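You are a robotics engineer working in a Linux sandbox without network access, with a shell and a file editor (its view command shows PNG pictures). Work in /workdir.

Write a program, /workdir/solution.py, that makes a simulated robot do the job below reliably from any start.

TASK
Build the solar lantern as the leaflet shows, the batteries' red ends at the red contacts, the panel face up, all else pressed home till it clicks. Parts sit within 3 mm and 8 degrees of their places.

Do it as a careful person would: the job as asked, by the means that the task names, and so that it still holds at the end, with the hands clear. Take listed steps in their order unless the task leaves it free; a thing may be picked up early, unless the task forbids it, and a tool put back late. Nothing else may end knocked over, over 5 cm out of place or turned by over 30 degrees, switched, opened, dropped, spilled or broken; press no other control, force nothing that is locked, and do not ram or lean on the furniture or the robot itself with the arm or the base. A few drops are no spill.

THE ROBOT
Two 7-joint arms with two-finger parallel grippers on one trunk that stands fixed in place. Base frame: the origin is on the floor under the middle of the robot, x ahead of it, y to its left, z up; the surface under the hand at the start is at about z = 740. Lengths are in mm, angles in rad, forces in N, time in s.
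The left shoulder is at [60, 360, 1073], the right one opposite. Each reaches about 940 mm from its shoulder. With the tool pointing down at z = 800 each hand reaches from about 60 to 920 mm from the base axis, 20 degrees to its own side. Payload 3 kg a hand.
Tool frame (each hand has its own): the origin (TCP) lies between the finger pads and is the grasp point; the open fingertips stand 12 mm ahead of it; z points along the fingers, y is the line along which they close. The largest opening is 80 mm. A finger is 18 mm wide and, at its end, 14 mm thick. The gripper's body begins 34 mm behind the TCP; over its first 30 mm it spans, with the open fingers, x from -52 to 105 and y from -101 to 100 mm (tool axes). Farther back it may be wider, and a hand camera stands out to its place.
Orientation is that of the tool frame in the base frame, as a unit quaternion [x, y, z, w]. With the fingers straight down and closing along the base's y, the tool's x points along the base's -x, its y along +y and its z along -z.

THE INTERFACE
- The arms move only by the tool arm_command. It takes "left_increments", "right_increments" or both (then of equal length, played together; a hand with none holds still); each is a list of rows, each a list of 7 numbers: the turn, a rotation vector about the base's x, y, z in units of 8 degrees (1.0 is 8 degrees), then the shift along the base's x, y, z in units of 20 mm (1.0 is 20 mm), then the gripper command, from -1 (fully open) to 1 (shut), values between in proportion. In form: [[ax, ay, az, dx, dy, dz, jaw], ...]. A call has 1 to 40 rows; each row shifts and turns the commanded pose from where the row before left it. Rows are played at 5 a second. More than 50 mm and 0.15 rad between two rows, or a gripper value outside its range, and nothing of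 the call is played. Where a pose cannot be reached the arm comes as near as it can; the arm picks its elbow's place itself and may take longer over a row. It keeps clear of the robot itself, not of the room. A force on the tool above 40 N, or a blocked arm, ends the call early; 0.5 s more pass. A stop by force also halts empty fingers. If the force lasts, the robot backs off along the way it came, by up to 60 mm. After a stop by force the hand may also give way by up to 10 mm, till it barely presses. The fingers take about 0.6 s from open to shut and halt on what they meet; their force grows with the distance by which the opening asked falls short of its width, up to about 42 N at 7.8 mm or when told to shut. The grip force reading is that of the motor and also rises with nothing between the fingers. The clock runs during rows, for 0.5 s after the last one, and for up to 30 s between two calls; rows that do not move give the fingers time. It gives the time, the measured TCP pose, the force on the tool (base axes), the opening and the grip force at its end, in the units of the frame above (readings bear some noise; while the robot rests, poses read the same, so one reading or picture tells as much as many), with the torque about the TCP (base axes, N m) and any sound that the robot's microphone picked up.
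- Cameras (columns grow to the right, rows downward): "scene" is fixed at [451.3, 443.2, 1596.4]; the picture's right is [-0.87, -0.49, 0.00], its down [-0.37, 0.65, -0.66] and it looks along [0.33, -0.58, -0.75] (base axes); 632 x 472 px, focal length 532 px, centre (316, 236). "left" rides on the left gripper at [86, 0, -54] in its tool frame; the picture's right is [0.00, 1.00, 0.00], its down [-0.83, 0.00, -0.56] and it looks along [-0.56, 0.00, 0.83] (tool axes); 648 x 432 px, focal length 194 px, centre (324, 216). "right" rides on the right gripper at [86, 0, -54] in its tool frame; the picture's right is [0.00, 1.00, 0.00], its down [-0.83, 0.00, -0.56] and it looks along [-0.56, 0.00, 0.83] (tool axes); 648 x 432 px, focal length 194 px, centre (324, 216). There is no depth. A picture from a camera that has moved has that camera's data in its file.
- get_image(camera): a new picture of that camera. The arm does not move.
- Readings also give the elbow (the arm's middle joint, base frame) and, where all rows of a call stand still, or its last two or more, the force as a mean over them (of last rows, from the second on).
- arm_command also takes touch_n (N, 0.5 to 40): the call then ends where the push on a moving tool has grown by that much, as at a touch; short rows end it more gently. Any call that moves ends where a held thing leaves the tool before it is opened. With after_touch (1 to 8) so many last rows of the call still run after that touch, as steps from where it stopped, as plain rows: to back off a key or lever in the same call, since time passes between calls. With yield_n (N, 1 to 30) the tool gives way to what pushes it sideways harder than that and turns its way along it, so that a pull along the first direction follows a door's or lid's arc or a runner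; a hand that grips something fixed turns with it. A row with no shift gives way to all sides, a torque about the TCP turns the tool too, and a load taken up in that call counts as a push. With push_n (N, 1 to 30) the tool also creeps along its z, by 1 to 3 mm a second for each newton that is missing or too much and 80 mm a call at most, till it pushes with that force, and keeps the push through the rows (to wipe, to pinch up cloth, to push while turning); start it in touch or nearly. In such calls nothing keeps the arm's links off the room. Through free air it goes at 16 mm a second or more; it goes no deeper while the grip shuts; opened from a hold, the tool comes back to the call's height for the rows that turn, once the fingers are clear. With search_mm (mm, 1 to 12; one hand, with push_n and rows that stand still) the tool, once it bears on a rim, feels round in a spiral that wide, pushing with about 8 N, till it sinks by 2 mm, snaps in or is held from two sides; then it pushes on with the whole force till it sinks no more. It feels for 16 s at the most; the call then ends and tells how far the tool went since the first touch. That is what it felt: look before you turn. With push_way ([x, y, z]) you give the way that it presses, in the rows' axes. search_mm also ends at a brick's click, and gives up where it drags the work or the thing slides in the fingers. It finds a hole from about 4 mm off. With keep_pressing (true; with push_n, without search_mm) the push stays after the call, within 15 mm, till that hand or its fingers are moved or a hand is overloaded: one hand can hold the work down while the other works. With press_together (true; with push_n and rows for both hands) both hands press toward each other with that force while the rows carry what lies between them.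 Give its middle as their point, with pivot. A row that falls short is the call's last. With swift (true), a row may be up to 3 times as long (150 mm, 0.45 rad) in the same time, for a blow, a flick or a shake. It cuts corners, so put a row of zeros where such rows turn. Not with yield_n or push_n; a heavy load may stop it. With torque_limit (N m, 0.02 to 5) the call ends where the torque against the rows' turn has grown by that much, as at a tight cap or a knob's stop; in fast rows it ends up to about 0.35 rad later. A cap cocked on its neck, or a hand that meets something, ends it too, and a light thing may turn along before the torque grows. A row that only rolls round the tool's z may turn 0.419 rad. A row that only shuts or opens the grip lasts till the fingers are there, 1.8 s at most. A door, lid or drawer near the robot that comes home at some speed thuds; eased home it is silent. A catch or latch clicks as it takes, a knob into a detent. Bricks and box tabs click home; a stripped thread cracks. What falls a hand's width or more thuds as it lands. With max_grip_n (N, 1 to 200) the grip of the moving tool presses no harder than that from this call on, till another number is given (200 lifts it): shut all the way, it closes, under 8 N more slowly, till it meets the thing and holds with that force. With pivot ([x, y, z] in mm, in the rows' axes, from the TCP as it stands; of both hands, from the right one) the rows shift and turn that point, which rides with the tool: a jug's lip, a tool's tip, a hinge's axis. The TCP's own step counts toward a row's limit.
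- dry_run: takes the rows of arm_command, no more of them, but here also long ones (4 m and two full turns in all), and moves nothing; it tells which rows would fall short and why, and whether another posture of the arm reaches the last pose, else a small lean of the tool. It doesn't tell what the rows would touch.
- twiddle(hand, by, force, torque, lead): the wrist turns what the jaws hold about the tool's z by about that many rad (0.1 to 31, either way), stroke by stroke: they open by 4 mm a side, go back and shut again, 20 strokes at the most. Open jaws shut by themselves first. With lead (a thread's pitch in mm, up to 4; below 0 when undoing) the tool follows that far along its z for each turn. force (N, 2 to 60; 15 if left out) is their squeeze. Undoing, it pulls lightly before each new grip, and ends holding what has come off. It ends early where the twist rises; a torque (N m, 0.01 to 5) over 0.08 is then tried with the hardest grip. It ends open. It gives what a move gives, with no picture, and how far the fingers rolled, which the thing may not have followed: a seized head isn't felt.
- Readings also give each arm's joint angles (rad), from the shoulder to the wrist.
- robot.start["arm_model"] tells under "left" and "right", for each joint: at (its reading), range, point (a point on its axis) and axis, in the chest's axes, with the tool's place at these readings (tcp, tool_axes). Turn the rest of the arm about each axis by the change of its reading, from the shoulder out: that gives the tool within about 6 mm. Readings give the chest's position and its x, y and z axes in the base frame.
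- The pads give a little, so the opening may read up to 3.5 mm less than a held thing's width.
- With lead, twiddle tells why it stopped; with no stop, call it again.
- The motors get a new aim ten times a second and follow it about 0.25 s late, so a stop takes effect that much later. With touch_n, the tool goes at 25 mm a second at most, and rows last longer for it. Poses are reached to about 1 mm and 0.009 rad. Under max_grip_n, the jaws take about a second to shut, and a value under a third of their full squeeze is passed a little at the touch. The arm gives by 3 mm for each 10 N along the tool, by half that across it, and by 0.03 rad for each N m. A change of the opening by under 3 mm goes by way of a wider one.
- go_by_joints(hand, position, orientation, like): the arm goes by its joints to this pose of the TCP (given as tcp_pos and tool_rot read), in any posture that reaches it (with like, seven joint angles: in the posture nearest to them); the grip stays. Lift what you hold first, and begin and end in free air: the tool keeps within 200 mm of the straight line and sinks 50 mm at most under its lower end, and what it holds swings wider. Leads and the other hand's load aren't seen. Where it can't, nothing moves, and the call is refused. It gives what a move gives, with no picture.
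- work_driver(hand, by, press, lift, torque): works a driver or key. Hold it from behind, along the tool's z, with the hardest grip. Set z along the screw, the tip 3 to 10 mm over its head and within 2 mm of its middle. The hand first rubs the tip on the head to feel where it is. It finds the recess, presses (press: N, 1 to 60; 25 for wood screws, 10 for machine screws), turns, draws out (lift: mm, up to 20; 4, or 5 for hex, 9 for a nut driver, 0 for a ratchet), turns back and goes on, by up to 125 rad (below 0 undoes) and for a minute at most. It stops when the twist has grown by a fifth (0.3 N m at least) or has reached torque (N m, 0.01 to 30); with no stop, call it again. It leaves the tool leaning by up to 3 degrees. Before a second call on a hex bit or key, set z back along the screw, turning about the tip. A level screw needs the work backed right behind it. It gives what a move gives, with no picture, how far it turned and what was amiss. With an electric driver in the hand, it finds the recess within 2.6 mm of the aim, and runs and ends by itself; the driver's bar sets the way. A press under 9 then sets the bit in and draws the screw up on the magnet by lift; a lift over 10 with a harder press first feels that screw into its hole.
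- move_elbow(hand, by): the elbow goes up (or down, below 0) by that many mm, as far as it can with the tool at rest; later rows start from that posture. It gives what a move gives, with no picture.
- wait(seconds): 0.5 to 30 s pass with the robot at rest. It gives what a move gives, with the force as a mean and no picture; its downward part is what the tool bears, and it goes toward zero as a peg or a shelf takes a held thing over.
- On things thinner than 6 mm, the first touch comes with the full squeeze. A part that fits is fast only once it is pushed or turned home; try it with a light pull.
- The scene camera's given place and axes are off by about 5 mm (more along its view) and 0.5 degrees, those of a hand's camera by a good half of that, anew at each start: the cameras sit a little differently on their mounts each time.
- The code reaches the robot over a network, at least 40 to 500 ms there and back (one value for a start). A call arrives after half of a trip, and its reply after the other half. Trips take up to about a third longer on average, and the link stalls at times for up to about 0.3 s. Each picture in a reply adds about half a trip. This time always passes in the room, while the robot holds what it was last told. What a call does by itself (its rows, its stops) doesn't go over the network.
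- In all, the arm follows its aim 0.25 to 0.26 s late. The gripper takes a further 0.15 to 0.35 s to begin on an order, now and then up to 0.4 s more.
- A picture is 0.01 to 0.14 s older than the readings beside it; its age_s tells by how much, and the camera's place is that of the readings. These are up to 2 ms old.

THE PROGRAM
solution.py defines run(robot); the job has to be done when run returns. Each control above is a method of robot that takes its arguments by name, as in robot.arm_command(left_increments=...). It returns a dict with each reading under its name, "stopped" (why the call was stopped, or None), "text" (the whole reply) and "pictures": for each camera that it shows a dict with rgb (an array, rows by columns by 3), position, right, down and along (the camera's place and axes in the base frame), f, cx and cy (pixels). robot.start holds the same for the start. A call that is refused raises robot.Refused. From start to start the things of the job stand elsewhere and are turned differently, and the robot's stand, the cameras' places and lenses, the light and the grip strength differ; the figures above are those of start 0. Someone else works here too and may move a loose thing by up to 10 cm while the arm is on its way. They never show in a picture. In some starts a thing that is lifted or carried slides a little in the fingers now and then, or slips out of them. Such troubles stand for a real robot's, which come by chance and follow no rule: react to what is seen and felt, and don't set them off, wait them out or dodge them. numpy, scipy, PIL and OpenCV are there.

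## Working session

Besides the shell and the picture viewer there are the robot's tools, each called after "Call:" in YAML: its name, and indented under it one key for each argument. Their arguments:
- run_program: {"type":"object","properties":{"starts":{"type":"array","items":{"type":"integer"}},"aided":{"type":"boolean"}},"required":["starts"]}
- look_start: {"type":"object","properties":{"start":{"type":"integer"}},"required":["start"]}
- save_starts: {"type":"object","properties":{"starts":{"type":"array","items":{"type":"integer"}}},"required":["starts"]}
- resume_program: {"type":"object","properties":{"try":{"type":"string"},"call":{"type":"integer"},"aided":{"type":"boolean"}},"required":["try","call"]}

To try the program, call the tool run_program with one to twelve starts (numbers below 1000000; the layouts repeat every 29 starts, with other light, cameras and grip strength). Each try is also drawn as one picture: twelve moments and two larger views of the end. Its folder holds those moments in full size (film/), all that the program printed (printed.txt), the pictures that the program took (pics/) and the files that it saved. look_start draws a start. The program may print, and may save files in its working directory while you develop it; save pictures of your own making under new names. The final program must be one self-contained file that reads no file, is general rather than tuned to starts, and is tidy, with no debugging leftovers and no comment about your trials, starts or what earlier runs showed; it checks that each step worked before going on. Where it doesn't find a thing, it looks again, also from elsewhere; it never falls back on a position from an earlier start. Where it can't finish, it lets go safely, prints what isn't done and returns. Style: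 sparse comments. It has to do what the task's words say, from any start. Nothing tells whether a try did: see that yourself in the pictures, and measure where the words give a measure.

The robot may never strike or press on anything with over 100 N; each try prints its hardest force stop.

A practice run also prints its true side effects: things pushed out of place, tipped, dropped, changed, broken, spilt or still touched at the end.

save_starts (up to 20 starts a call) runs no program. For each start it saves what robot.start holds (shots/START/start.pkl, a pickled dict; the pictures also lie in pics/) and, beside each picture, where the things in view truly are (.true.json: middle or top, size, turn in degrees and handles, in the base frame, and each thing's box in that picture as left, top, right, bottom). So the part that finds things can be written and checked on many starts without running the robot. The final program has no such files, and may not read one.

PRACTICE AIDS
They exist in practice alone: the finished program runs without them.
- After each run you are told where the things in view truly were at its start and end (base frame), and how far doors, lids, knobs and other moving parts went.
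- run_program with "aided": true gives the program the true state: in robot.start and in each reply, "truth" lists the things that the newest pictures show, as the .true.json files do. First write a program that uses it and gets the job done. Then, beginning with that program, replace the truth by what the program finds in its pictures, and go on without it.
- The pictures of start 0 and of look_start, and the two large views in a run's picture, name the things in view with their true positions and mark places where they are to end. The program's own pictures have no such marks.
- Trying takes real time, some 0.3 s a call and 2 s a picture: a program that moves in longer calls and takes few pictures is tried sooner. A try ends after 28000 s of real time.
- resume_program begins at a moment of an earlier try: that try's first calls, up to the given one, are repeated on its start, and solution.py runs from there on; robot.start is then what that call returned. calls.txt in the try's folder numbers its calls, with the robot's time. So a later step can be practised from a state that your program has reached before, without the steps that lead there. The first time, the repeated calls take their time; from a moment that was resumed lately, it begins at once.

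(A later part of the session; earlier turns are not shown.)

```bash
cd /workdir && ls && cat build.sh && wc -l src/*.py && cat src/a_geom.py src/b_shapes.py
```

```text
build.sh
dev
pics
runs
shots
solution.py
src
start0
#!/bin/bash
cd /workdir
cat src/[a-y]_*.py > solution.py
if [ "$1" != final ]; then echo "_EXTRA = [n for n in ('approach', 'take', 'carry', 'insert', 'fill', 'deliver', 'thumb', 'search', 'confirm', 'recover', 'set_down') if hasattr(Job, n)]" >> solution.py; cat dev/debug.py >> solution.py; [ -n "$1" ] && cat "$1" >> solution.py; fi
python3 -c "import solution" && wc -l solution.py
  182 src/a_geom.py
   91 src/b_shapes.py
  336 src/c_vision.py
  142 src/d_arm.py
  107 src/e_plan.py
  391 src/f_job.py
 1249 total
"""Builds the solar lantern: batteries, lamp, shade, posts, roof, panel, frame.

Parts are found by fitting box-and-rod models to the hand cameras' pictures.
Lengths are in mm, angles in degrees, poses are 4 x 4 matrices in the base frame.
"""
import itertools

import cv2
import numpy as np
from scipy.spatial.transform import Rotation

TABLE = 740.0
UP = np.array([0.0, 0.0, 1.0])
HANDS = ('left', 'right')
WOOD, GREEN, GOLD, RED, BLUE, PALE, DARK, ANY = range(8)


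class Trouble(Exception):
    """A step did not work."""


# ---------------------------------------------------------------- geometry

def pose(p=(0, 0, 0), turn=(0, 0, 0)):
    T = np.eye(4)
    T[:3, :3] = Rotation.from_rotvec(np.radians(turn)).as_matrix()
    T[:3, 3] = p
    return T


def spin(yaw):
    return pose(turn=(0, 0, yaw))


def inv(T):
    return np.linalg.inv(T)


def apply(T, points):
    return np.asarray(points, float) @ T[:3, :3].T + T[:3, 3]


def shifted(T, d):
    return pose(d) @ T


def raised(T, dz):
    return shifted(T, dz * UP)


def turned(T, turn, about):
    return pose(about, turn) @ pose(-np.asarray(about)) @ T


def unit(v):
    return v / np.maximum(np.sqrt((v * v).sum(-1, keepdims=True)), 1e-9)


def turn_between(A, B):
    return np.degrees(Rotation.from_matrix(B[:3, :3] @ A[:3, :3].T).as_rotvec())


def distance(A, B):
    return np.linalg.norm(A[:3, 3] - B[:3, 3])


def wrap(angle):
    return (angle + 180) % 360 - 180


DOWN = pose(turn=(0, 180, 0))


class Solids:
    """Boxes and rods (round about their own z), each with a pose, half sizes and a colour."""

    def __init__(self, T, half, rod, colour):
        self.T, self.half, self.rod, self.colour = T, half, rod, colour

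    def __add__(self, other):
        return Solids(*(np.concatenate(pair) for pair in zip(vars(self).values(), vars(other).values())))

    def __getitem__(self, keep):
        return Solids(*(a[keep] for a in vars(self).values()))

    def moved(self, T):
        return Solids(T @ self.T, self.half, self.rod, self.colour)

    def grown(self, d):
        return Solids(self.T, self.half + d, self.rod, self.colour)

    def lowest(self):
        upright = np.abs(self.T[:, 2, :3]) * self.half
        across = np.where(self.rod, np.hypot(upright[:, 0], upright[:, 1]), upright[:, 0] + upright[:, 1])
        return (self.T[:, 2, 3] - across - upright[:, 2]).min()

    def highest(self):
        return -self.moved(DOWN).lowest()

    def corners(self):
        signs = np.array(list(itertools.product((1, -1), repeat=3)))
        return (self.T[:, None, :3, 3] + (signs * self.half[:, None]) @ self.T[:, :3, :3].transpose(0, 2, 1)).reshape(-1, 3)

    def cast(self, eye, points):
        """First hit of each ray (1 is at its point, inf is none) and the colour there."""
        rays, to = points - eye, self.T[:, :3, 3] - eye
        ways = unit(rays)
        middle = unit(ways.sum(0))
        cone = np.arccos(np.clip((ways @ middle).min(initial=1), -1, 1))
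        size = np.linalg.norm(self.half, axis=1) / np.linalg.norm(to, axis=1)
        s = self[(size >= 1) | (np.arccos(np.clip(unit(to) @ middle, -1, 1)) < cone + np.arcsin(np.minimum(size, 1)))]
        if not len(s.T) or not len(points):
            return np.full(len(points), np.inf), np.full(len(points), WOOD)
        axes = s.T[:, :3, :3].transpose(2, 0, 1)
        o = (axes * (eye - s.T[:, :3, 3])).sum(2)[..., None]
        d = (axes.reshape(-1, 3) @ rays.T).reshape(3, len(s.T), -1) + 1e-12
        centre, spread = -o / d, s.half.T[..., None] / np.abs(d)
        near, far = (centre - spread).max(0), (centre + spread).min(0)
        r = s.rod
        if r.any():
            o, d = o[:2, r], d[:2, r]
            A, B = (d * d).sum(0), (o * d).sum(0)
            square = B * B - A * ((o * o).sum(0) - s.half[r, :1] ** 2)
            root = np.sqrt(np.maximum(square, 0))
            near[r] = np.maximum(near[r], (-B - root) / A)
            far[r] = np.where(square > 0, np.minimum(far[r], (-B + root) / A), -1)
        t = np.where((near < far) & (near > 0), near, np.inf)
        first = t.min(0)
        return first, np.where(np.isfinite(first), s.colour[t.argmin(0)], WOOD)

    def gap(self, other, enough=40.0):
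        """A lower bound of the distance to other solids, by separating axes."""
        d = other.T[None, :, :3, 3] - self.T[:, None, :3, 3]
        spans = [np.einsum('mij,mj->mi', np.abs(s.T[:, :3, :3]), s.half) for s in (self, other)]
        i, j = np.nonzero((np.abs(d) - spans[0][:, None] - spans[1][None]).max(2) < enough)
        if not len(i):
            return enough
        A, B = self.T[i, :3, :3], other.T[j, :3, :3]
        a, b = A.transpose(0, 2, 1), B.transpose(0, 2, 1)
        crossed = np.cross(a[:, :, None], b[:, None]).reshape(-1, 9, 3)
        axes = unit(np.concatenate([a, b, crossed, d[i, j, None]], 1))
        apart = np.abs(axes @ d[i, j, :, None])[..., 0]
        for solids, k, R in ((self, i, A), (other, j, B)):
            e = np.abs(axes @ R) * solids.half[k, None]
            apart -= e[..., 2] + np.where(solids.rod[k, None], np.hypot(e[..., 0], e[..., 1]), e[..., 0] + e[..., 1])
        apart[np.linalg.norm(axes, axis=2) < 0.5] = -np.inf
        return min(enough, apart.max(1).min())


NOTHING = Solids(np.zeros((0, 4, 4)), np.zeros((0, 3)), np.zeros(0, bool), np.zeros(0, int))


def box(colour, x, y, z, rod=False):
    """A solid between limits; a single number stands for plus and minus that much."""
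    lo, hi = np.array([sorted(v) if np.ndim(v) else (-v, v) for v in (x, y, z)], float).T
    return Solids(pose((lo + hi) / 2)[None], ((hi - lo) / 2)[None], np.array([rod]), np.array([colour]))


def rod(colour, radius, z, x=0, y=0):
    return box(colour, (x - radius, x + radius), (y - radius, y + radius), z, rod=True)


def join(solids):
    return sum(solids, NOTHING)


def fourfold(solids):
    return join(solids.moved(spin(a)) for a in (0, 90, 180, 270))


def walls(colour, inner, outer, z):
    return fourfold(box(colour, (inner, outer), outer, z))


def gripper(width):
    fingers = join(box(DARK, 9, (s * width / 2, s * (width / 2 + 14)), (-6, 12))
                   + box(PALE, 10.5, (s * width / 2, s * (width / 2 + 27)), (-34, -6)) for s in (1, -1))
    return fingers + PALM


PALM = (box(PALE, 24, 102, (-50, -34)) + box(PALE, 33, 103, (-104, -50)) + box(DARK, (-52, -29), 35, (-82, -45))
        + box(DARK, (30, 106), 16, (-82, -46)) + rod(PALE, 58, (-270, -104)))


# ---------------------------------------------------------------- the parts

class Kind:
    """A sort of thing, with z up and 0 at its underside.

    key is its main colour and hint the colour it is searched by; it looks the same after a turn by period.
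    """

    def __init__(self, name, solids, key, period, hint=None):
        self.name, self.solids, self.key, self.period, self.hint = name, solids, key, period, hint or key

    def handled(self, width, bites, entry, press, wide=16, narrow=10, round_grip=False, thumb=(0, 0)):
        """bites are heights on the part and depths in the pads. entry is its way from first touch to home.

        The jaws are wider than it by wide to take it, and by narrow to let go.
        thumb is the opening, and the place along its x, for pressing on it with the fingertips.
        """
        self.width, self.bites, self.entry, self.press = width, bites, entry, press
        self.wide, self.narrow, self.round_grip, self.thumb = wide, narrow, round_grip, thumb


SIGNS = list(itertools.product((1, -1), (1, -1)))
ON_SIDE = pose(turn=(0, 90, 0))

FOOT = Kind('foot', box(GREEN, 52, 52, (0, 16)) + box(DARK, 29.5, 29.5, (16, 18.7))
            + fourfold(rod(DARK, 4.2, (16, 16.1), 42, 42))
            + join(box(RED if a > 0 else PALE, (25.8 * a, 28 * a), (10 * b, 22 * b), (18.7, 33)) for a, b in SIGNS),
            GREEN, 360)
BATTERY = Kind('battery', (rod(DARK, 7, (-24.4, 9.6)) + rod(RED, 7, (9.6, 22.8))).moved(raised(ON_SIDE, 7)), RED, 360)
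LAMP = Kind('lamp unit', box(PALE, 33, 33, (0, 26.5)) + box(PALE, 23.8, 23.8, (26.5, 33)) + rod(PALE, 9, (33, 67)), PALE, 90)
SHADE = Kind('shade', walls(PALE, 24.6, 27, (0, 66)) + walls(GREEN, 24.6, 27, (66, 72)), PALE, 90, GREEN)
POST = Kind('post', rod(GOLD, 3.9, (2.5, 114)) + rod(GOLD, 2, (0, 118)), GOLD, 0)
ROOF = Kind('roof', box(GREEN, 52, 52, (7.5, 13)) + box(GREEN, 22.2, 22.2, (0.5, 22.5)) + fourfold(
    rod(ANY, 5, (13, 13.1), 42, 42) + box(GREEN, (14.8, 24.8), (22.8, 24.8), (13, 27))
    + box(GREEN, (22.8, 24.8), (14.8, 24.8), (13, 27))), GREEN, 90)
PANEL = Kind('solar panel', box(DARK, 22, 22, (0, 2.9)) + box(ANY, 22, 22, (2.9, 3)) + box(BLUE, 20.5, 20.5, (3, 3.05)),
             BLUE, 180)
FRAME = Kind('panel frame', walls(GOLD, 26, 29, (0, 14.5)) + walls(GOLD, 19.5, 29, (14.5, 17)), GOLD, 90)
REST = Kind('parts rest', box(PALE, 85, 40, (0, 6)), PALE, 360, BLUE)
HOLDER = Kind('post holder', box(PALE, 85, 25, (0, 25)), PALE, 180, GOLD)
LEAFLET = Kind('leaflet', box(PALE, 210, (0, 4), (0, 305)).moved(pose((0, 0, 2), (-30, 0, 0))), PALE, 360)

BATTERY.handled(14, [(7, 7), (7, 8.5), (7, 9.7)], entry=14, press=12, narrow=4, thumb=(0, -7))
LAMP.handled(18, [(56, 0), (60, 0)], entry=18, press=15, wide=20, round_grip=True)
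SHADE.handled(54, [(58, 0), (63, 0)], entry=8, press=15, thumb=(40, 0))
POST.handled(8, [(98, 0), (104, 0), (104, 4)], entry=12, press=10, wide=14, narrow=8, round_grip=True)
ROOF.handled(44, [(19, 7), (19, 8.5)], entry=9, press=20)
PANEL.handled(44, [(1.5, 9.3), (1.5, 11.3)], entry=5, press=0, narrow=8)
FRAME.handled(58, [(11, 5), (11, 8)], entry=15, press=15, wide=14, thumb=(38, 0))

STEPS = [(BATTERY, pose((0, 15, 20))), (BATTERY, pose((0, -15, 20))), (LAMP, pose((0, 0, 16))), (SHADE, pose((0, 0, 42))),
         *[(POST, pose((42 * a, 42 * b, 4))) for a, b in SIGNS],
         (ROOF, pose((0, 0, 107.5))), (PANEL, pose((0, 0, 130.3))), (FRAME, pose((0, 0, 120.5)))]
LOADS = {REST: [(BATTERY, pose((x, 0, 6), (0, 0, 90))) for x in (-15, -60)] + [(PANEL, pose((45, 0, 15)))],
         HOLDER: [(POST, pose((x, 0, 5))) for x in (-60, -20, 20, 60)]}


class Thing:
    """A thing in the room. What it carries moves with it."""

    def __init__(self, kind, T):
        self.kind, self.T, self.load, self.carrier = kind, T, [], None

    def family(self):
        return [self] + self.load

    def solids(self, T=None):
        own = join(t.kind.solids.moved(t.T) for t in self.family())
        return own if T is None else own.moved(T @ inv(self.T))

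    def middle(self):
        return self.kind.solids.moved(self.T).T[:, :3, 3].mean(0)

    def misfit(self, T):
        """How far its farthest corner is from where it would be in the pose T."""
        corners = self.kind.solids.corners()
        return np.linalg.norm(apply(self.T, corners) - apply(T, corners), axis=1).max()

    def put(self, T):
        change = T @ inv(self.T)
        for t in self.family():
            t.T = change @ t.T

    def ride(self, carrier):
        if self.carrier:
            self.carrier.load.remove(self)
        self.carrier = carrier
        if carrier:
            carrier.load.append(self)
```

```bash
cd /workdir && cat src/d_arm.py src/e_plan.py
```

```text
# ---------------------------------------------------------------- the arms

SHOULDER = {'left': np.array([60.0, 360, 1073]), 'right': np.array([60.0, -360, 1073])}
MID_TWIST = {'left': -45, 'right': 45}
PARK = {'left': (430, 420, 1010), 'right': (430, -480, 1010)}


def tool(p, yaw=0, lean=0):
    return pose(p, yaw * UP) @ pose(turn=(0, -lean, 0)) @ DOWN


def tilt(T):
    return np.degrees(np.arccos(np.clip(-T[..., 2, 2], -1, 1)))


def heading(T):
    return np.degrees(np.arctan2(-T[..., 1, 0] - T[..., 0, 1], T[..., 1, 1] - T[..., 0, 0]))


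def twist(hand, T):
    """The way from the shoulder to the tool, and the wrist's turn from the middle of its range."""
    out = T[..., :3, 3] - SHOULDER[hand]
    middle = np.degrees(np.arctan2(out[..., 1], out[..., 0])) + MID_TWIST[hand]
    return middle, wrap(heading(T) - middle)


def stretch(hand, T):
    """The distance from the shoulder to the wrist."""
    z = T[..., :3, 2]
    v = T[..., :3, 3] - 207 * z - SHOULDER[hand]
    along = (v * z).sum(-1)
    return np.hypot(along, np.linalg.norm(v - along[..., None] * z, axis=-1) - 88)


def strain(hand, T):
    """A cost of holding the tool so; inf where the arm cannot."""
    lean, reach, turn = tilt(T), stretch(hand, T), np.abs(twist(hand, T)[1])
    cost = (lean / 20) ** 2 + lean / 30 + 3 * ramp(reach, 665, 712) ** 2 + 2 * ramp(turn, 100, 150) ** 2
    return np.where((lean < 56) & (reach < 712) & (turn < 150), cost, np.inf)


def forearm(T, elbow):
    """Roughly the room that an arm takes between its wrist and its elbow."""
    wrist = apply(T, (0, 0, -207))
    return join(box(PALE, 55, 55, 55).moved(pose(wrist + k * (elbow - wrist))) for k in (0, 0.2, 0.4, 0.6))


def between(hand, A, B, step, ease=False):
    """Poses from A to B along a line, with the wrist going the way round that it can."""
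    a, b = sum(twist(hand, A)), sum(twist(hand, B))
    if abs(wrap(b - a)) < 20:
        b = a + wrap(b - a)
    start = spin(-a) @ A
    swing = turn_between(start, spin(-b) @ B)
    size = max(distance(A, B) / step, (abs(b - a) + np.linalg.norm(swing)) / 7.4)
    s = np.linspace(0, 1, int(np.ceil(size * (1.55 if ease else 1) + 1e-6)) + 1)[1:]
    poses = []
    for k in (s * s * (3 - 2 * s) if ease else s):
        poses.append(spin(a + k * (b - a)) @ pose(turn=k * swing) @ start)
        poses[-1][:3, 3] = A[:3, 3] + k * (B[:3, 3] - A[:3, 3])
    return poses


class Arm:
    def __init__(self, robot, hand, state):
        self.robot, self.hand, self.state = robot, hand, state
        self.camera, self.aim, self.doubt, self.clicked = Camera(), self.T, 1.0, False
        self.opening = min(80.0, self.width)
        self.held = self.grasp = None

    @property
    def T(self):
        T = pose(self.state[self.hand + '_tcp_pos'])
        T[:3, :3] = Rotation.from_quat(self.state[self.hand + '_tool_rot']).as_matrix()
        return T

    @property
    def width(self):
        return self.state[self.hand + '_grip_width']

    def solids(self):
        return gripper(self.width).moved(self.T)

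    def rows(self, poses):
        steps = [np.r_[turn_between(A, B) / 8, (B - A)[:3, 3] / 20, 1 - self.opening / 40]
                 for A, B in zip([self.aim] + poses, poses)]
        return {self.hand + '_increments': np.array(steps).tolist()}

    def play(self, poses, **options):
        """Goes through the poses; returns why it stopped early, if it did."""
        for i in range(0, len(poses), 40):
            reply = self.robot.arm_command(**self.rows(poses[i:i + 40]), **options)
            self.state.update(reply)
            self.clicked |= any(word in str(reply.get('heard')) for word in ('snap', 'click'))
            self.aim = poses[i:i + 40][-1]
            if reply['stopped'] or 'push_n' in options:
                self.aim, self.doubt = self.T, 3.0
            if self.held:
                self.held.put(self.T @ inv(self.grasp))
            if reply['stopped']:
                return reply['stopped']
        return None

    def route(self, goals, step, ease=True):
        return [T for A, B in zip([self.aim] + goals, goals) for T in between(self.hand, A, B, step, ease)]

    def reaches(self, goals):
        poses = self.route(goals, 90, ease=False)
        poses = poses[::-int(np.ceil(len(poses) / 40))][::-1]
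        return 'fall short' not in self.robot.dry_run(**self.rows(poses))['text']

    def move(self, *goals, step=42):
        """Moves through free air and comes to rest."""
        stopped = self.play(self.route(list(goals), step))
        if self.held and self.lost():
            raise Trouble(f'the {self.held.kind.name} slipped out')
        if stopped:
            raise Trouble(f'the {self.hand} arm was stopped: {stopped}')
        if distance(self.T, self.aim) > 2.5:
            self.play([self.aim] * 2)
            self.doubt += 3.0 * (distance(self.T, self.aim) > 2.5)
        # The arm comes to rest a little beside its aim, at random; the aim is known from the mean.
        gain = self.doubt / (self.doubt + 0.3)
        self.aim, self.doubt = shifted(self.aim, gain * (self.T - self.aim)[:3, 3]), self.doubt * (1 - gain) + 0.01
        if distance(self.T, goals[-1]) > 25:
            raise Trouble(f'the {self.hand} arm fell short')

    def feel(self, dz, force, step):
        """Goes down by dz, or till it touches; returns whether it did."""
        return bool(self.play(self.route([raised(self.aim, -dz)], step, ease=False), touch_n=force))

    def push(self, force, rows):
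        self.play([self.aim] * rows, push_n=force, yield_n=2, push_way=[0, 0, -1])

    def jaws(self, opening, **options):
        self.opening = opening
        return self.play([self.aim], **options)

    def lost(self):
        return self.width < self.held.kind.width - 5 or self.width < 2


# ---------------------------------------------------------------- planning

HOVER = 70


def grips(kind):
    """Tool poses in a part's own frame from all round, and a cost for each."""
    turns = range(0, 360, 15 if kind.round_grip else 180 if kind is BATTERY else 90)
    swings = np.array([tool((0, 0, 0), 0, lean) for lean in range(-180, 180, 5)])
    poses = [pose((0, 0, height), yaw * UP) @ swings @ pose((0, 0, -depth))
             for yaw in turns for height, depth in kind.bites]
    return np.concatenate(poses), np.tile(np.repeat(0.4 * np.arange(len(kind.bites)), len(swings)), len(turns))


def alike(kind, T):
    """All poses in which a part looks as it does in T."""
    return [T @ spin(yaw) for yaw in range(0, 360, kind.period or 15)]


def crowding(T, opening, others, own):
    """A cost of going straight down to a tool pose; inf where the hand would touch something."""
    hand = gripper(opening)
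    fingers, palm = (join(part.moved(raised(T, dz)) for dz in (0, 15, 35, HOVER)) for part in (hand[:4], hand[4:]))
    tips = min(fingers.gap(others + own, 8), fingers.lowest() - TABLE)
    rest = min(palm.gap(others, 25), palm.gap(own, 25) + 3, palm.lowest() - TABLE - 3)
    if tips < 0.6 or rest < 5:
        return np.inf
    return 1 / tips + 15 / rest


class Plan:
    def __init__(self, cost, arm, part, grasp, goal):
        self.cost, self.arm, self.part, self.grasp, self.goal = cost, arm, part, grasp, goal
        self.seat = None


def hover(goal, others):
    """How high over its goal a part is clear of all that stands round it."""
    near = others[np.linalg.norm(others.T[:, :2, 3] - goal[:2, 3], axis=1) < 130]
    return max(50, near.highest() + 24 - goal[2, 3]) if len(near.T) else 50


def plans(arm, part, goals, others):
    """Ways for an arm to bring a part to one of the goals, the best first."""
    kind, hand, goals = part.kind, arm.hand, np.array(goals)
    grasps, costs = grips(kind)
    picks = part.T @ grasps
    costs = costs + strain(hand, picks) + strain(hand, raised(picks, HOVER)) / 4
    keep = np.isfinite(costs) & (np.abs(picks[:, 2, 1]) < 0.2)
    grasps, picks, costs = grasps[keep], picks[keep], costs[keep]
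    places = goals[None] @ grasps[:, None]
    costs = (costs[:, None] + strain(hand, places) + strain(hand, raised(places, max(HOVER, hover(goals[0], others)))) / 4
             + np.abs(twist(hand, places)[1] - twist(hand, picks)[1][:, None]) / 300
             + (ramp(picks[:, 0, 0], 0, 1)[:, None] + ramp(places[..., 0, 0], 0, 1)) / 3)
    found, at_pick, at_place = [], {}, {}
    for i, j in zip(*np.unravel_index(np.argsort(costs, axis=None), costs.shape)):
        if np.isinf(costs[i, j]) or len(found) >= 4 and costs[i, j] + 1.4 > found[3].cost:
            break
        if i not in at_pick:
            at_pick[i] = crowding(picks[i], kind.width + kind.wide, others, part.solids())
        spot = tuple(np.round(places[i, j], 2).ravel() + 0.0)
        if np.isfinite(at_pick[i]) and spot not in at_place:
            at_place[spot] = crowding(places[i, j], kind.width + (2 if kind is BATTERY else kind.narrow + 2), others, part.solids(goals[j]))
        cost = costs[i, j] + at_pick[i] + at_place.get(spot, np.inf)
        if np.isfinite(cost):
            found = sorted(found + [Plan(cost, arm, part, grasps[i], goals[j])], key=lambda plan: plan.cost)
    return found[:4]


def passage(arm, goal, others, floor=0):
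    """The lowest clear way to a tool pose: up, across and down."""
    body = gripper(max(arm.width, arm.opening))
    if arm.held:
        body = body + arm.held.solids(inv(arm.grasp))
    start = arm.aim
    lifts = sorted(itertools.product((0, 25, 50, 80, 120, 170), repeat=2), key=lambda pair: 1.2 * pair[0] + pair[1])
    for margin, (up, down) in itertools.product((22, 12, 4), lifts):
        A, B = raised(start, max(up, floor - start[2, 3])), raised(goal, max(down, floor - goal[2, 3]))
        poses = between(arm.hand, A, B, 14)
        if (stretch(arm.hand, np.array(poses)) < 716).all() and all(
                body.moved(T).gap(others, margin) >= margin and body.moved(T).lowest() > TABLE + margin for T in poses):
            return [A] * int(distance(A, start) > 0) + [B] * int(distance(B, goal) > 0) + [goal]
    return []


def lookouts(hand, part, holder, drop, screens, others):
    """Poses from which a hand's camera sees a held part from the side, now and lower by drop; the best first."""
    low, body, rated = part.middle() - drop * UP, gripper(80), []
    points = outline(part.solids(), part.middle() + 300 * holder[:3, 1], 8)[0]
    grip = gripper(part.kind.width).moved(holder)
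    for yaw, away, height, lean in itertools.product(range(-120, 121, 15), (160, 200, 250, 310), (865, 900, 945), (20, 40)):
        T = tool(apply(pose((*low[:2], height), yaw * UP), (-away, 0, 0)), yaw, lean)
        eye = apply(T, MOUNT[:3, 3])
        view = unit(low - eye)
        cost = (strain(hand, T) / 6 + np.linalg.norm(low - eye) / 100 + 4 * (1 - abs(view @ holder[:3, 1]))
                + ramp(view[2], -0.15, 0))
        if np.isfinite(cost) and unit(part.middle() - eye) @ T[:3, 2] > 0.45 and body.moved(T).gap(others, 20) >= 20:
            hidden = [((screens + grip.moved(down)).cast(eye, apply(down, points))[0] < 0.99).mean()
                      for down in (np.eye(4), pose(-drop * UP))]
            rated.append((cost + 3 * sum(hidden), len(rated), T))
    spread = []
    for _, _, T in sorted(rated):
        if all(distance(T, other) > 55 for other in spread):
            spread.append(T)
    return spread
```

```bash
cd /workdir && cat src/f_job.py
```

```text
# ---------------------------------------------------------------- the job

SURVEY = {'left': (680, 80, 950), 'right': (680, -230, 950)}
LOOKOUTS = [('right', (660, -80, 960), 0), ('left', (680, 200, 960), 20), ('right', (680, -380, 960), -20),
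            ('left', (720, 60, 960), -70), ('right', (720, -220, 960), 70), ('left', (560, 40, 1020), -10)]
CRUISE = 925
SURE = 0.5


def lies(kind):
    """The ways in which a thing can lie on the table."""
    ways = [ON_SIDE] if kind is POST else [np.eye(4), ON_SIDE] if kind is SHADE else [np.eye(4)]
    return [raised(T, TABLE - kind.solids.moved(T).lowest()) for T in ways]


def new_thing(kind):
    thing = Thing(kind, raised(np.eye(4), TABLE))
    for part, place in LOADS.get(kind, []):
        Thing(part, thing.T @ place).ride(thing)
    return thing


class Job:
    def __init__(self, robot):
        self.robot, self.state = robot, dict(robot.start)
        self.arms = [Arm(robot, hand, self.state) for hand in HANDS]
        self.things, self.foot = [], None

    def others(self, *things):
        left_out = [t for thing in things if thing for t in thing.family()]
        return join(t.kind.solids.moved(t.T) for t in self.things if t not in left_out)

    def partner(self, arm):
        return self.arms[arm is self.arms[0]]

    def look(self, arm):
        reply = self.robot.get_image(camera=arm.hand)
        self.state.update(reply)
        robot = arm.solids()[:-2] + self.partner(arm).solids()
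        return Picture(arm.camera, reply['pictures'][arm.hand], arm.T[:3, 3], robot)

    def travel(self, arm, goal, floor=0):
        way = passage(arm, goal, self.others(arm.held) + self.partner(arm).solids().grown(10), floor)
        if not way:
            raise Trouble(f'no clear way for the {arm.hand} arm')
        arm.move(*way)

    def park(self, arm):
        goal = tool(PARK[arm.hand])
        if distance(arm.T, goal) > 30:
            self.travel(arm, goal, CRUISE)

    # ---- finding things

    def survey(self):
        """Calibrates each hand's camera on the things in view, then finds them all."""
        pictures, found = [], {}
        kinds = (ROOF, FOOT, FRAME, REST, SHADE, LAMP, HOLDER)
        for arm in self.arms:
            self.park(self.partner(arm))
            arm.opening, views = 80, []
            for yaw in (-70, -35, 0, 35, 70):
                arm.move(tool(SURVEY[arm.hand], yaw + MID_TWIST[arm.hand] / 4))
                views.append(self.look(arm))
            views = [views[i] for i in (2, 1, 3, 0, 4)]
            self.things = [find_leaflet(views[:1], NOTHING)[1]]
            for kind in kinds:
                thing = new_thing(kind)
                if hunt(thing, [thing.T], views[:1], self.others()) > 0.6:
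                    self.things += thing.family()
            marks = [t for t in self.things[1:] if not t.carrier and np.linalg.norm(t.T[:3, 3] - views[0].eye) < 420]
            if len(marks) < 2:
                raise Trouble(f'too little in view of the {arm.hand} camera')
            for n in range(2, 6):
                fit(marks, views[:n], self.others(*marks), camera=arm.camera)
            pictures += views
            found.update((t.kind, t) for t in marks)
        self.things = [find_leaflet(pictures[::2], NOTHING)[1]] + [t for thing in found.values() for t in thing.family()]
        for kind in kinds:
            if kind not in found:
                thing = new_thing(kind)
                self.things += thing.family()
                self.search(thing, pictures[::2])
        self.foot = next(t for t in self.things if t.kind is FOOT)

    def search(self, thing, pictures):
        """Finds a thing wherever it lies, if need be from other places."""
        before = thing.T
        for view in [None] + LOOKOUTS:
            if view:
                arm = self.arms[HANDS.index(view[0])]
                if self.partner(arm).held:
                    continue
                self.park(self.partner(arm))
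                self.travel(arm, tool(*view[1:]), CRUISE)
                pictures = pictures[-2:] + [self.look(arm)]
            if hunt(thing, lies(thing.kind), pictures, self.others(thing)) > SURE:
                thing.ride(None)
                return
        thing.put(before)
        raise Trouble(f'cannot find the {thing.kind.name}')

    def locate(self, thing, pic):
        """Measures a thing that should be in the picture."""
        if thing.carrier:
            self.locate(thing.carrier, pic)
            score, share = likeness(thing.solids(), thing.kind.key, [pic], self.others(thing))
            if score[0] > SURE or share < 0.2:
                return
        before = thing.T
        if settle(thing, [pic], self.others(thing)) < SURE:
            thing.put(before)
            self.search(thing, [pic])

    def review(self, pic, wanted=None):
        """Checks that things are still where they were; returns how far the most moved one went."""
        before = [t.T for t in self.things]
        for thing in self.things:
            if thing.carrier or thing.kind is LEAFLET or wanted in thing.family() or any(thing is a.held for a in self.arms):
                continue
            T, others = thing.T, self.others(thing)
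            score, share = likeness(thing.solids(), thing.kind.key, [pic], others)
            if share > 0.6 and score[0] < 0.5 and np.linalg.norm(T[:3, 3] - pic.eye) < 450:
                if hunt(thing, lies(thing.kind), [pic], others) < max(SURE, score[0] + 0.2) or distance(T, thing.T) > 130:
                    thing.put(T)
        if wanted:
            self.locate(wanted, pic)
        return max(distance(t.T, T) for t, T in zip(self.things, before))

    # ---- choosing

    def loose(self):
        return [t for t in self.things if hasattr(t.kind, 'bites') and t.carrier is not self.foot]

    def ways(self, part, goals, without=None):
        others = self.others(part, without)
        return sorted((p for arm in self.arms for p in plans(arm, part, goals, others)), key=lambda p: p.cost)

    def free_spots(self, part, near, yaw):
        """Poses on the table with room all round."""
        others, rated = self.others(part), []
        lie = spin(yaw) @ lies(part.kind)[0]
        middle = part.solids(lie).T[:, :3, 3].mean(0) * (1, 1, 0)
        for x, y in itertools.product(range(585, 800, 30), range(-420, 330, 30)):
            T = shifted(lie, (x, y, 0) - middle)
            room = part.solids(T).gap(others, 90)
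            if room > 22:
                rated.append((np.hypot(x - near[0], y - near[1]) - 3 * room, x, y, T))
        return [r[-1] for r in sorted(rated, key=lambda r: r[:3])]

    def relays(self, part, goals):
        """Ways to set a part down where it can be taken afresh, with the cost of both legs."""
        found, T = [], part.T
        for turn in (0, 45, -45):
            for spot in self.free_spots(part, (620, goals[0][1, 3]), heading(goals[0] @ DOWN) + turn)[:16:2]:
                first = self.ways(part, alike(part.kind, spot))[:1]
                part.T = spot
                second = self.ways(part, goals)[:1] if first else []
                part.T = T
                if second:
                    first[0].cost += second[0].cost + 3
                    found += first
        return found

    def clearings(self, part, goals):
        """Ways to move a loose neighbour that is in the hand's way."""
        found = []
        for other in self.loose():
            if other.carrier or other is part or min(distance(other.T, part.T), distance(other.T, goals[0])) > 200:
                continue
            then = self.ways(part, goals, other)[:1] or self.ways(part, [raised(part.T, 60)], other)[:1]
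            if not then or self.ways(part, [raised(part.T, 60)]) and not self.ways(part, goals, other):
                continue
            spots = [T for T in self.free_spots(other, other.T[:2, 3], heading(other.T @ DOWN))
                     if min(distance(T, part.T), distance(T, goals[0])) > 170]
            for first in self.ways(other, [G for T in spots[:6] for G in alike(other.kind, T)])[:1] if spots else []:
                first.cost += then[0].cost + 5
                found.append(first)
        return found

    def choose(self, kind, seat):
        """The next move towards filling a seat."""
        goals = alike(kind, self.foot.T @ seat)
        parts = [t for t in self.loose() if t.kind is kind]
        direct = [plan for part in parts for plan in self.ways(part, goals)]
        options = list(direct)
        for plan in direct:
            plan.seat = inv(self.foot.T) @ plan.goal
        if min((plan.cost for plan in direct), default=np.inf) > 12:
            options += [plan for part in parts for plan in self.relays(part, goals) + self.clearings(part, goals)]
        for plan in sorted(options, key=lambda plan: plan.cost)[:10]:
            pick, place = plan.part.T @ plan.grasp, plan.goal @ plan.grasp
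            self.park(self.partner(plan.arm))
            if plan.arm.reaches([raised(plan.arm.aim, 1), raised(pick, HOVER), pick, raised(place, HOVER), place]):
                return plan
        raise Trouble(f'no way to bring the {kind.name} to its place')

    # ---- handling

    def approach(self, kind, seat):
        """Brings a hand over the part to be moved next, and sees that it is still there."""
        for _ in range(6):
            plan = self.choose(kind, seat)
            arm, part = plan.arm, plan.part
            arm.opening = part.kind.width + part.kind.wide
            pick = part.T @ plan.grasp
            self.travel(arm, raised(pick, max(HOVER, CRUISE - 25 - pick[2, 3])), CRUISE - 25)
            if self.review(self.look(arm), part) > 6 or distance(arm.T, raised(pick, arm.T[2, 3] - pick[2, 3])) > 10:
                continue
            arm.move(raised(part.T @ plan.grasp, 38), step=25)
            before = part.T
            self.locate(part, self.look(arm))
            if distance(before, part.T) < 6 and distance(arm.T, part.T @ plan.grasp) < 50:
                return plan
        raise Trouble(f'the {kind.name} does not stay put')

    def take(self, plan):
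        arm, part = plan.arm, plan.part
        pick = part.T @ plan.grasp
        arm.move(raised(pick, 30), step=10)
        if arm.feel(27, 4, 4):
            raise Trouble(f'the fingers met something over the {part.kind.name}')
        arm.move(pick, step=1.5)
        for _ in range(3):
            if abs(arm.T[2, 3] - pick[2, 3]) < 0.8:
                break
            arm.move(raised(pick, 1.5), pick, step=1.5)
        arm.jaws(0)
        if abs(arm.width - part.kind.width + 1) > 3:
            raise Trouble(f'the grip on the {part.kind.name} is {arm.width} mm wide')
        part.ride(None)
        arm.held, arm.grasp = part, plan.grasp @ pose((inv(pick) @ arm.T)[:3, 3] * (1, 0, 1))
        arm.move(raised(arm.aim, 30), step=10)

    def target(self, plan):
        return plan.goal if plan.seat is None else self.foot.T @ plan.seat

    def carry(self, plan):
        """Takes the held part to well over its goal, and sees that nothing there has moved."""
        arm, part = plan.arm, plan.part
        for _ in range(4):
            goal = self.target(plan)
            self.travel(arm, raised(goal, hover(goal, self.others(part))) @ arm.grasp)
            if self.review(self.look(arm), None if plan.seat is None else self.foot) < 8:
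                return
        raise Trouble('things do not stay put')

    def watch(self, plan):
        """Brings the other hand to where its camera sees the held part from the side; returns the arms that see it."""
        arm, part, helper = plan.arm, plan.part, self.partner(plan.arm)
        drop = part.T[2, 3] - self.target(plan)[2, 3] - part.kind.entry
        hands = join(arm.solids().moved(pose(-dz * UP)).grown(15) for dz in (0, drop / 2, drop + 15))
        others = self.others() + hands + forearm(arm.T, np.array(self.state[arm.hand + '_elbow']))
        helper.opening = 80
        for T in lookouts(helper.hand, part, arm.T, drop, self.others(part), others)[:12]:
            way = passage(helper, T, others)
            if way and helper.reaches(way):
                helper.move(*way)
                return [arm, helper]
        return [arm]

    def view_lantern(self, arms):
        """Pictures of the lantern, each camera tied to it so that its errors drop out."""
        foot, before = self.foot, self.foot.T
        pictures = [self.look(arm) for arm in arms]
        if settle(foot, pictures, self.others(foot)) < SURE:
            foot.put(before)
            raise Trouble('the lantern is not where it was')
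        for pic in pictures:
            T = foot.T
            fit([foot], [pic], self.others(foot), (1, 1, 0.5, 0.01, 0.01, 0.3), radii=(2, 1.5))
            pic.given = T @ inv(foot.T) @ pic.given
            foot.put(T)
        return pictures

    def measure(self, plan, arms):
        """Sees how the part sits in the fingers."""
        arm, part = plan.arm, plan.part
        pictures = [self.look(a) for a in arms] if plan.seat is None else self.view_lantern(arms)
        if in_fingers(part, arm.T, pictures, self.others(part)) < SURE:
            raise Trouble(f'cannot see the {part.kind.name} in the fingers')
        arm.grasp = inv(part.T) @ arm.T

    def insert(self, plan, arms):
        """Brings the held part into its seat and presses on it."""
        arm, part, kind = plan.arm, plan.part, plan.part.kind
        for nudge in (0, 0, 1.5, -1.5):
            arm.move(raised(self.target(plan), kind.entry + 9) @ arm.grasp, step=18)
            self.measure(plan, arms)
            start = raised(self.target(plan), kind.entry + 4) @ arm.grasp
            arm.move(shifted(start, nudge * start[:3, 0] * (1, 1, 0)), step=3)
            arm.clicked = False
            arm.feel(kind.entry + 10, 3, 1.4)
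            if kind.press:
                arm.push(kind.press, 8)
                if not arm.clicked and part.T[2, 3] - self.target(plan)[2, 3] < kind.entry - 3:
                    arm.push(kind.press + 8, 10)
                arm.push(1, 7)
            if arm.clicked or part.T[2, 3] - self.target(plan)[2, 3] < kind.entry / 2:
                return
            arm.move(raised(arm.aim, 10), step=5)
        raise Trouble(f'the {kind.name} does not go in')

    def let_go(self, arm):
        part, arm.held = arm.held, None
        arm.jaws(min(80, part.kind.width + part.kind.narrow))
        arm.move(raised(arm.aim, HOVER), step=16)

    def thumb(self, plan):
        """Presses on a part with the fingertips."""
        arm, part = plan.arm, plan.part
        opening, along = part.kind.thumb
        top = np.r_[apply(part.T, (along, 0, 0))[:2], part.solids().highest()]
        T = arm.aim @ pose((0, 0, 12))
        arm.jaws(opening)
        arm.move(shifted(arm.aim, top + 10 * UP - T[:3, 3]), step=16)
        arm.feel(20, 3, 1.4)
        arm.push(part.kind.press + 8, 12)
        arm.push(1, 7)
        arm.move(raised(arm.aim, HOVER), step=16)

    def confirm(self, plan, arms):
        """Whether the part that was let go is seen in its seat."""
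        part = plan.part
        pictures = self.view_lantern(arms)
        part.put(self.target(plan))
        fit([part], pictures, self.others(part), (2, 2, 2, 3, 3, 3), radii=(5, 3, 2, 1.5), leeway=1)
        return sureness(part, pictures, self.others(part)) > SURE and part.misfit(self.target(plan)) < 3

    def deliver(self, plan):
        """Takes the held part to its goal; returns whether that filled a seat."""
        arm, part = plan.arm, plan.part
        self.carry(plan)
        arms = self.watch(plan)
        self.measure(plan, arms)
        if plan.seat is None:
            arm.move(raised(plan.goal, 8) @ arm.grasp, step=12)
            arm.feel(14, 2.5, 1.2)
            part.put(plan.goal)
            self.let_go(arm)
            return False
        self.insert(plan, arms)
        self.let_go(arm)
        seated = self.confirm(plan, arms)
        if part.kind.press and not arm.clicked:
            self.thumb(plan)
            seated = self.confirm(plan, arms)
        if not seated and not arm.clicked:
            raise Trouble(f'the {part.kind.name} is not in its seat')
        part.put(self.target(plan))
        part.ride(self.foot)
        return True

    def recover(self, plan):
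        """Gets the hand clear after a mishap, and finds what it has dropped."""
        arm, part = plan.arm, plan.part
        dropped = arm.held and arm.lost()
        if dropped:
            arm.held = None
        if not arm.held:
            arm.jaws(max(arm.width, part.kind.width + part.kind.narrow))
        arm.move(raised(arm.aim, max(20, CRUISE - arm.aim[2, 3])), step=16)
        if dropped:
            arm.jaws(80)
            self.search(part, [self.look(arm)])

    def fill(self, kind, seat):
        plan = None
        for _ in range(8):
            try:
                if not (plan and plan.arm.held):
                    plan = self.approach(kind, seat)
                    self.take(plan)
                if self.deliver(plan):
                    return
            except Trouble as trouble:
                print(f'{trouble}; trying again')
                if plan:
                    self.recover(plan)
        raise Trouble(f'the {kind.name} is not in place')


def run(robot):
    job = Job(robot)
    job.survey()
    for kind, seat in STEPS:
        job.fill(kind, seat)
    for arm in job.arms:
        job.park(arm)
```

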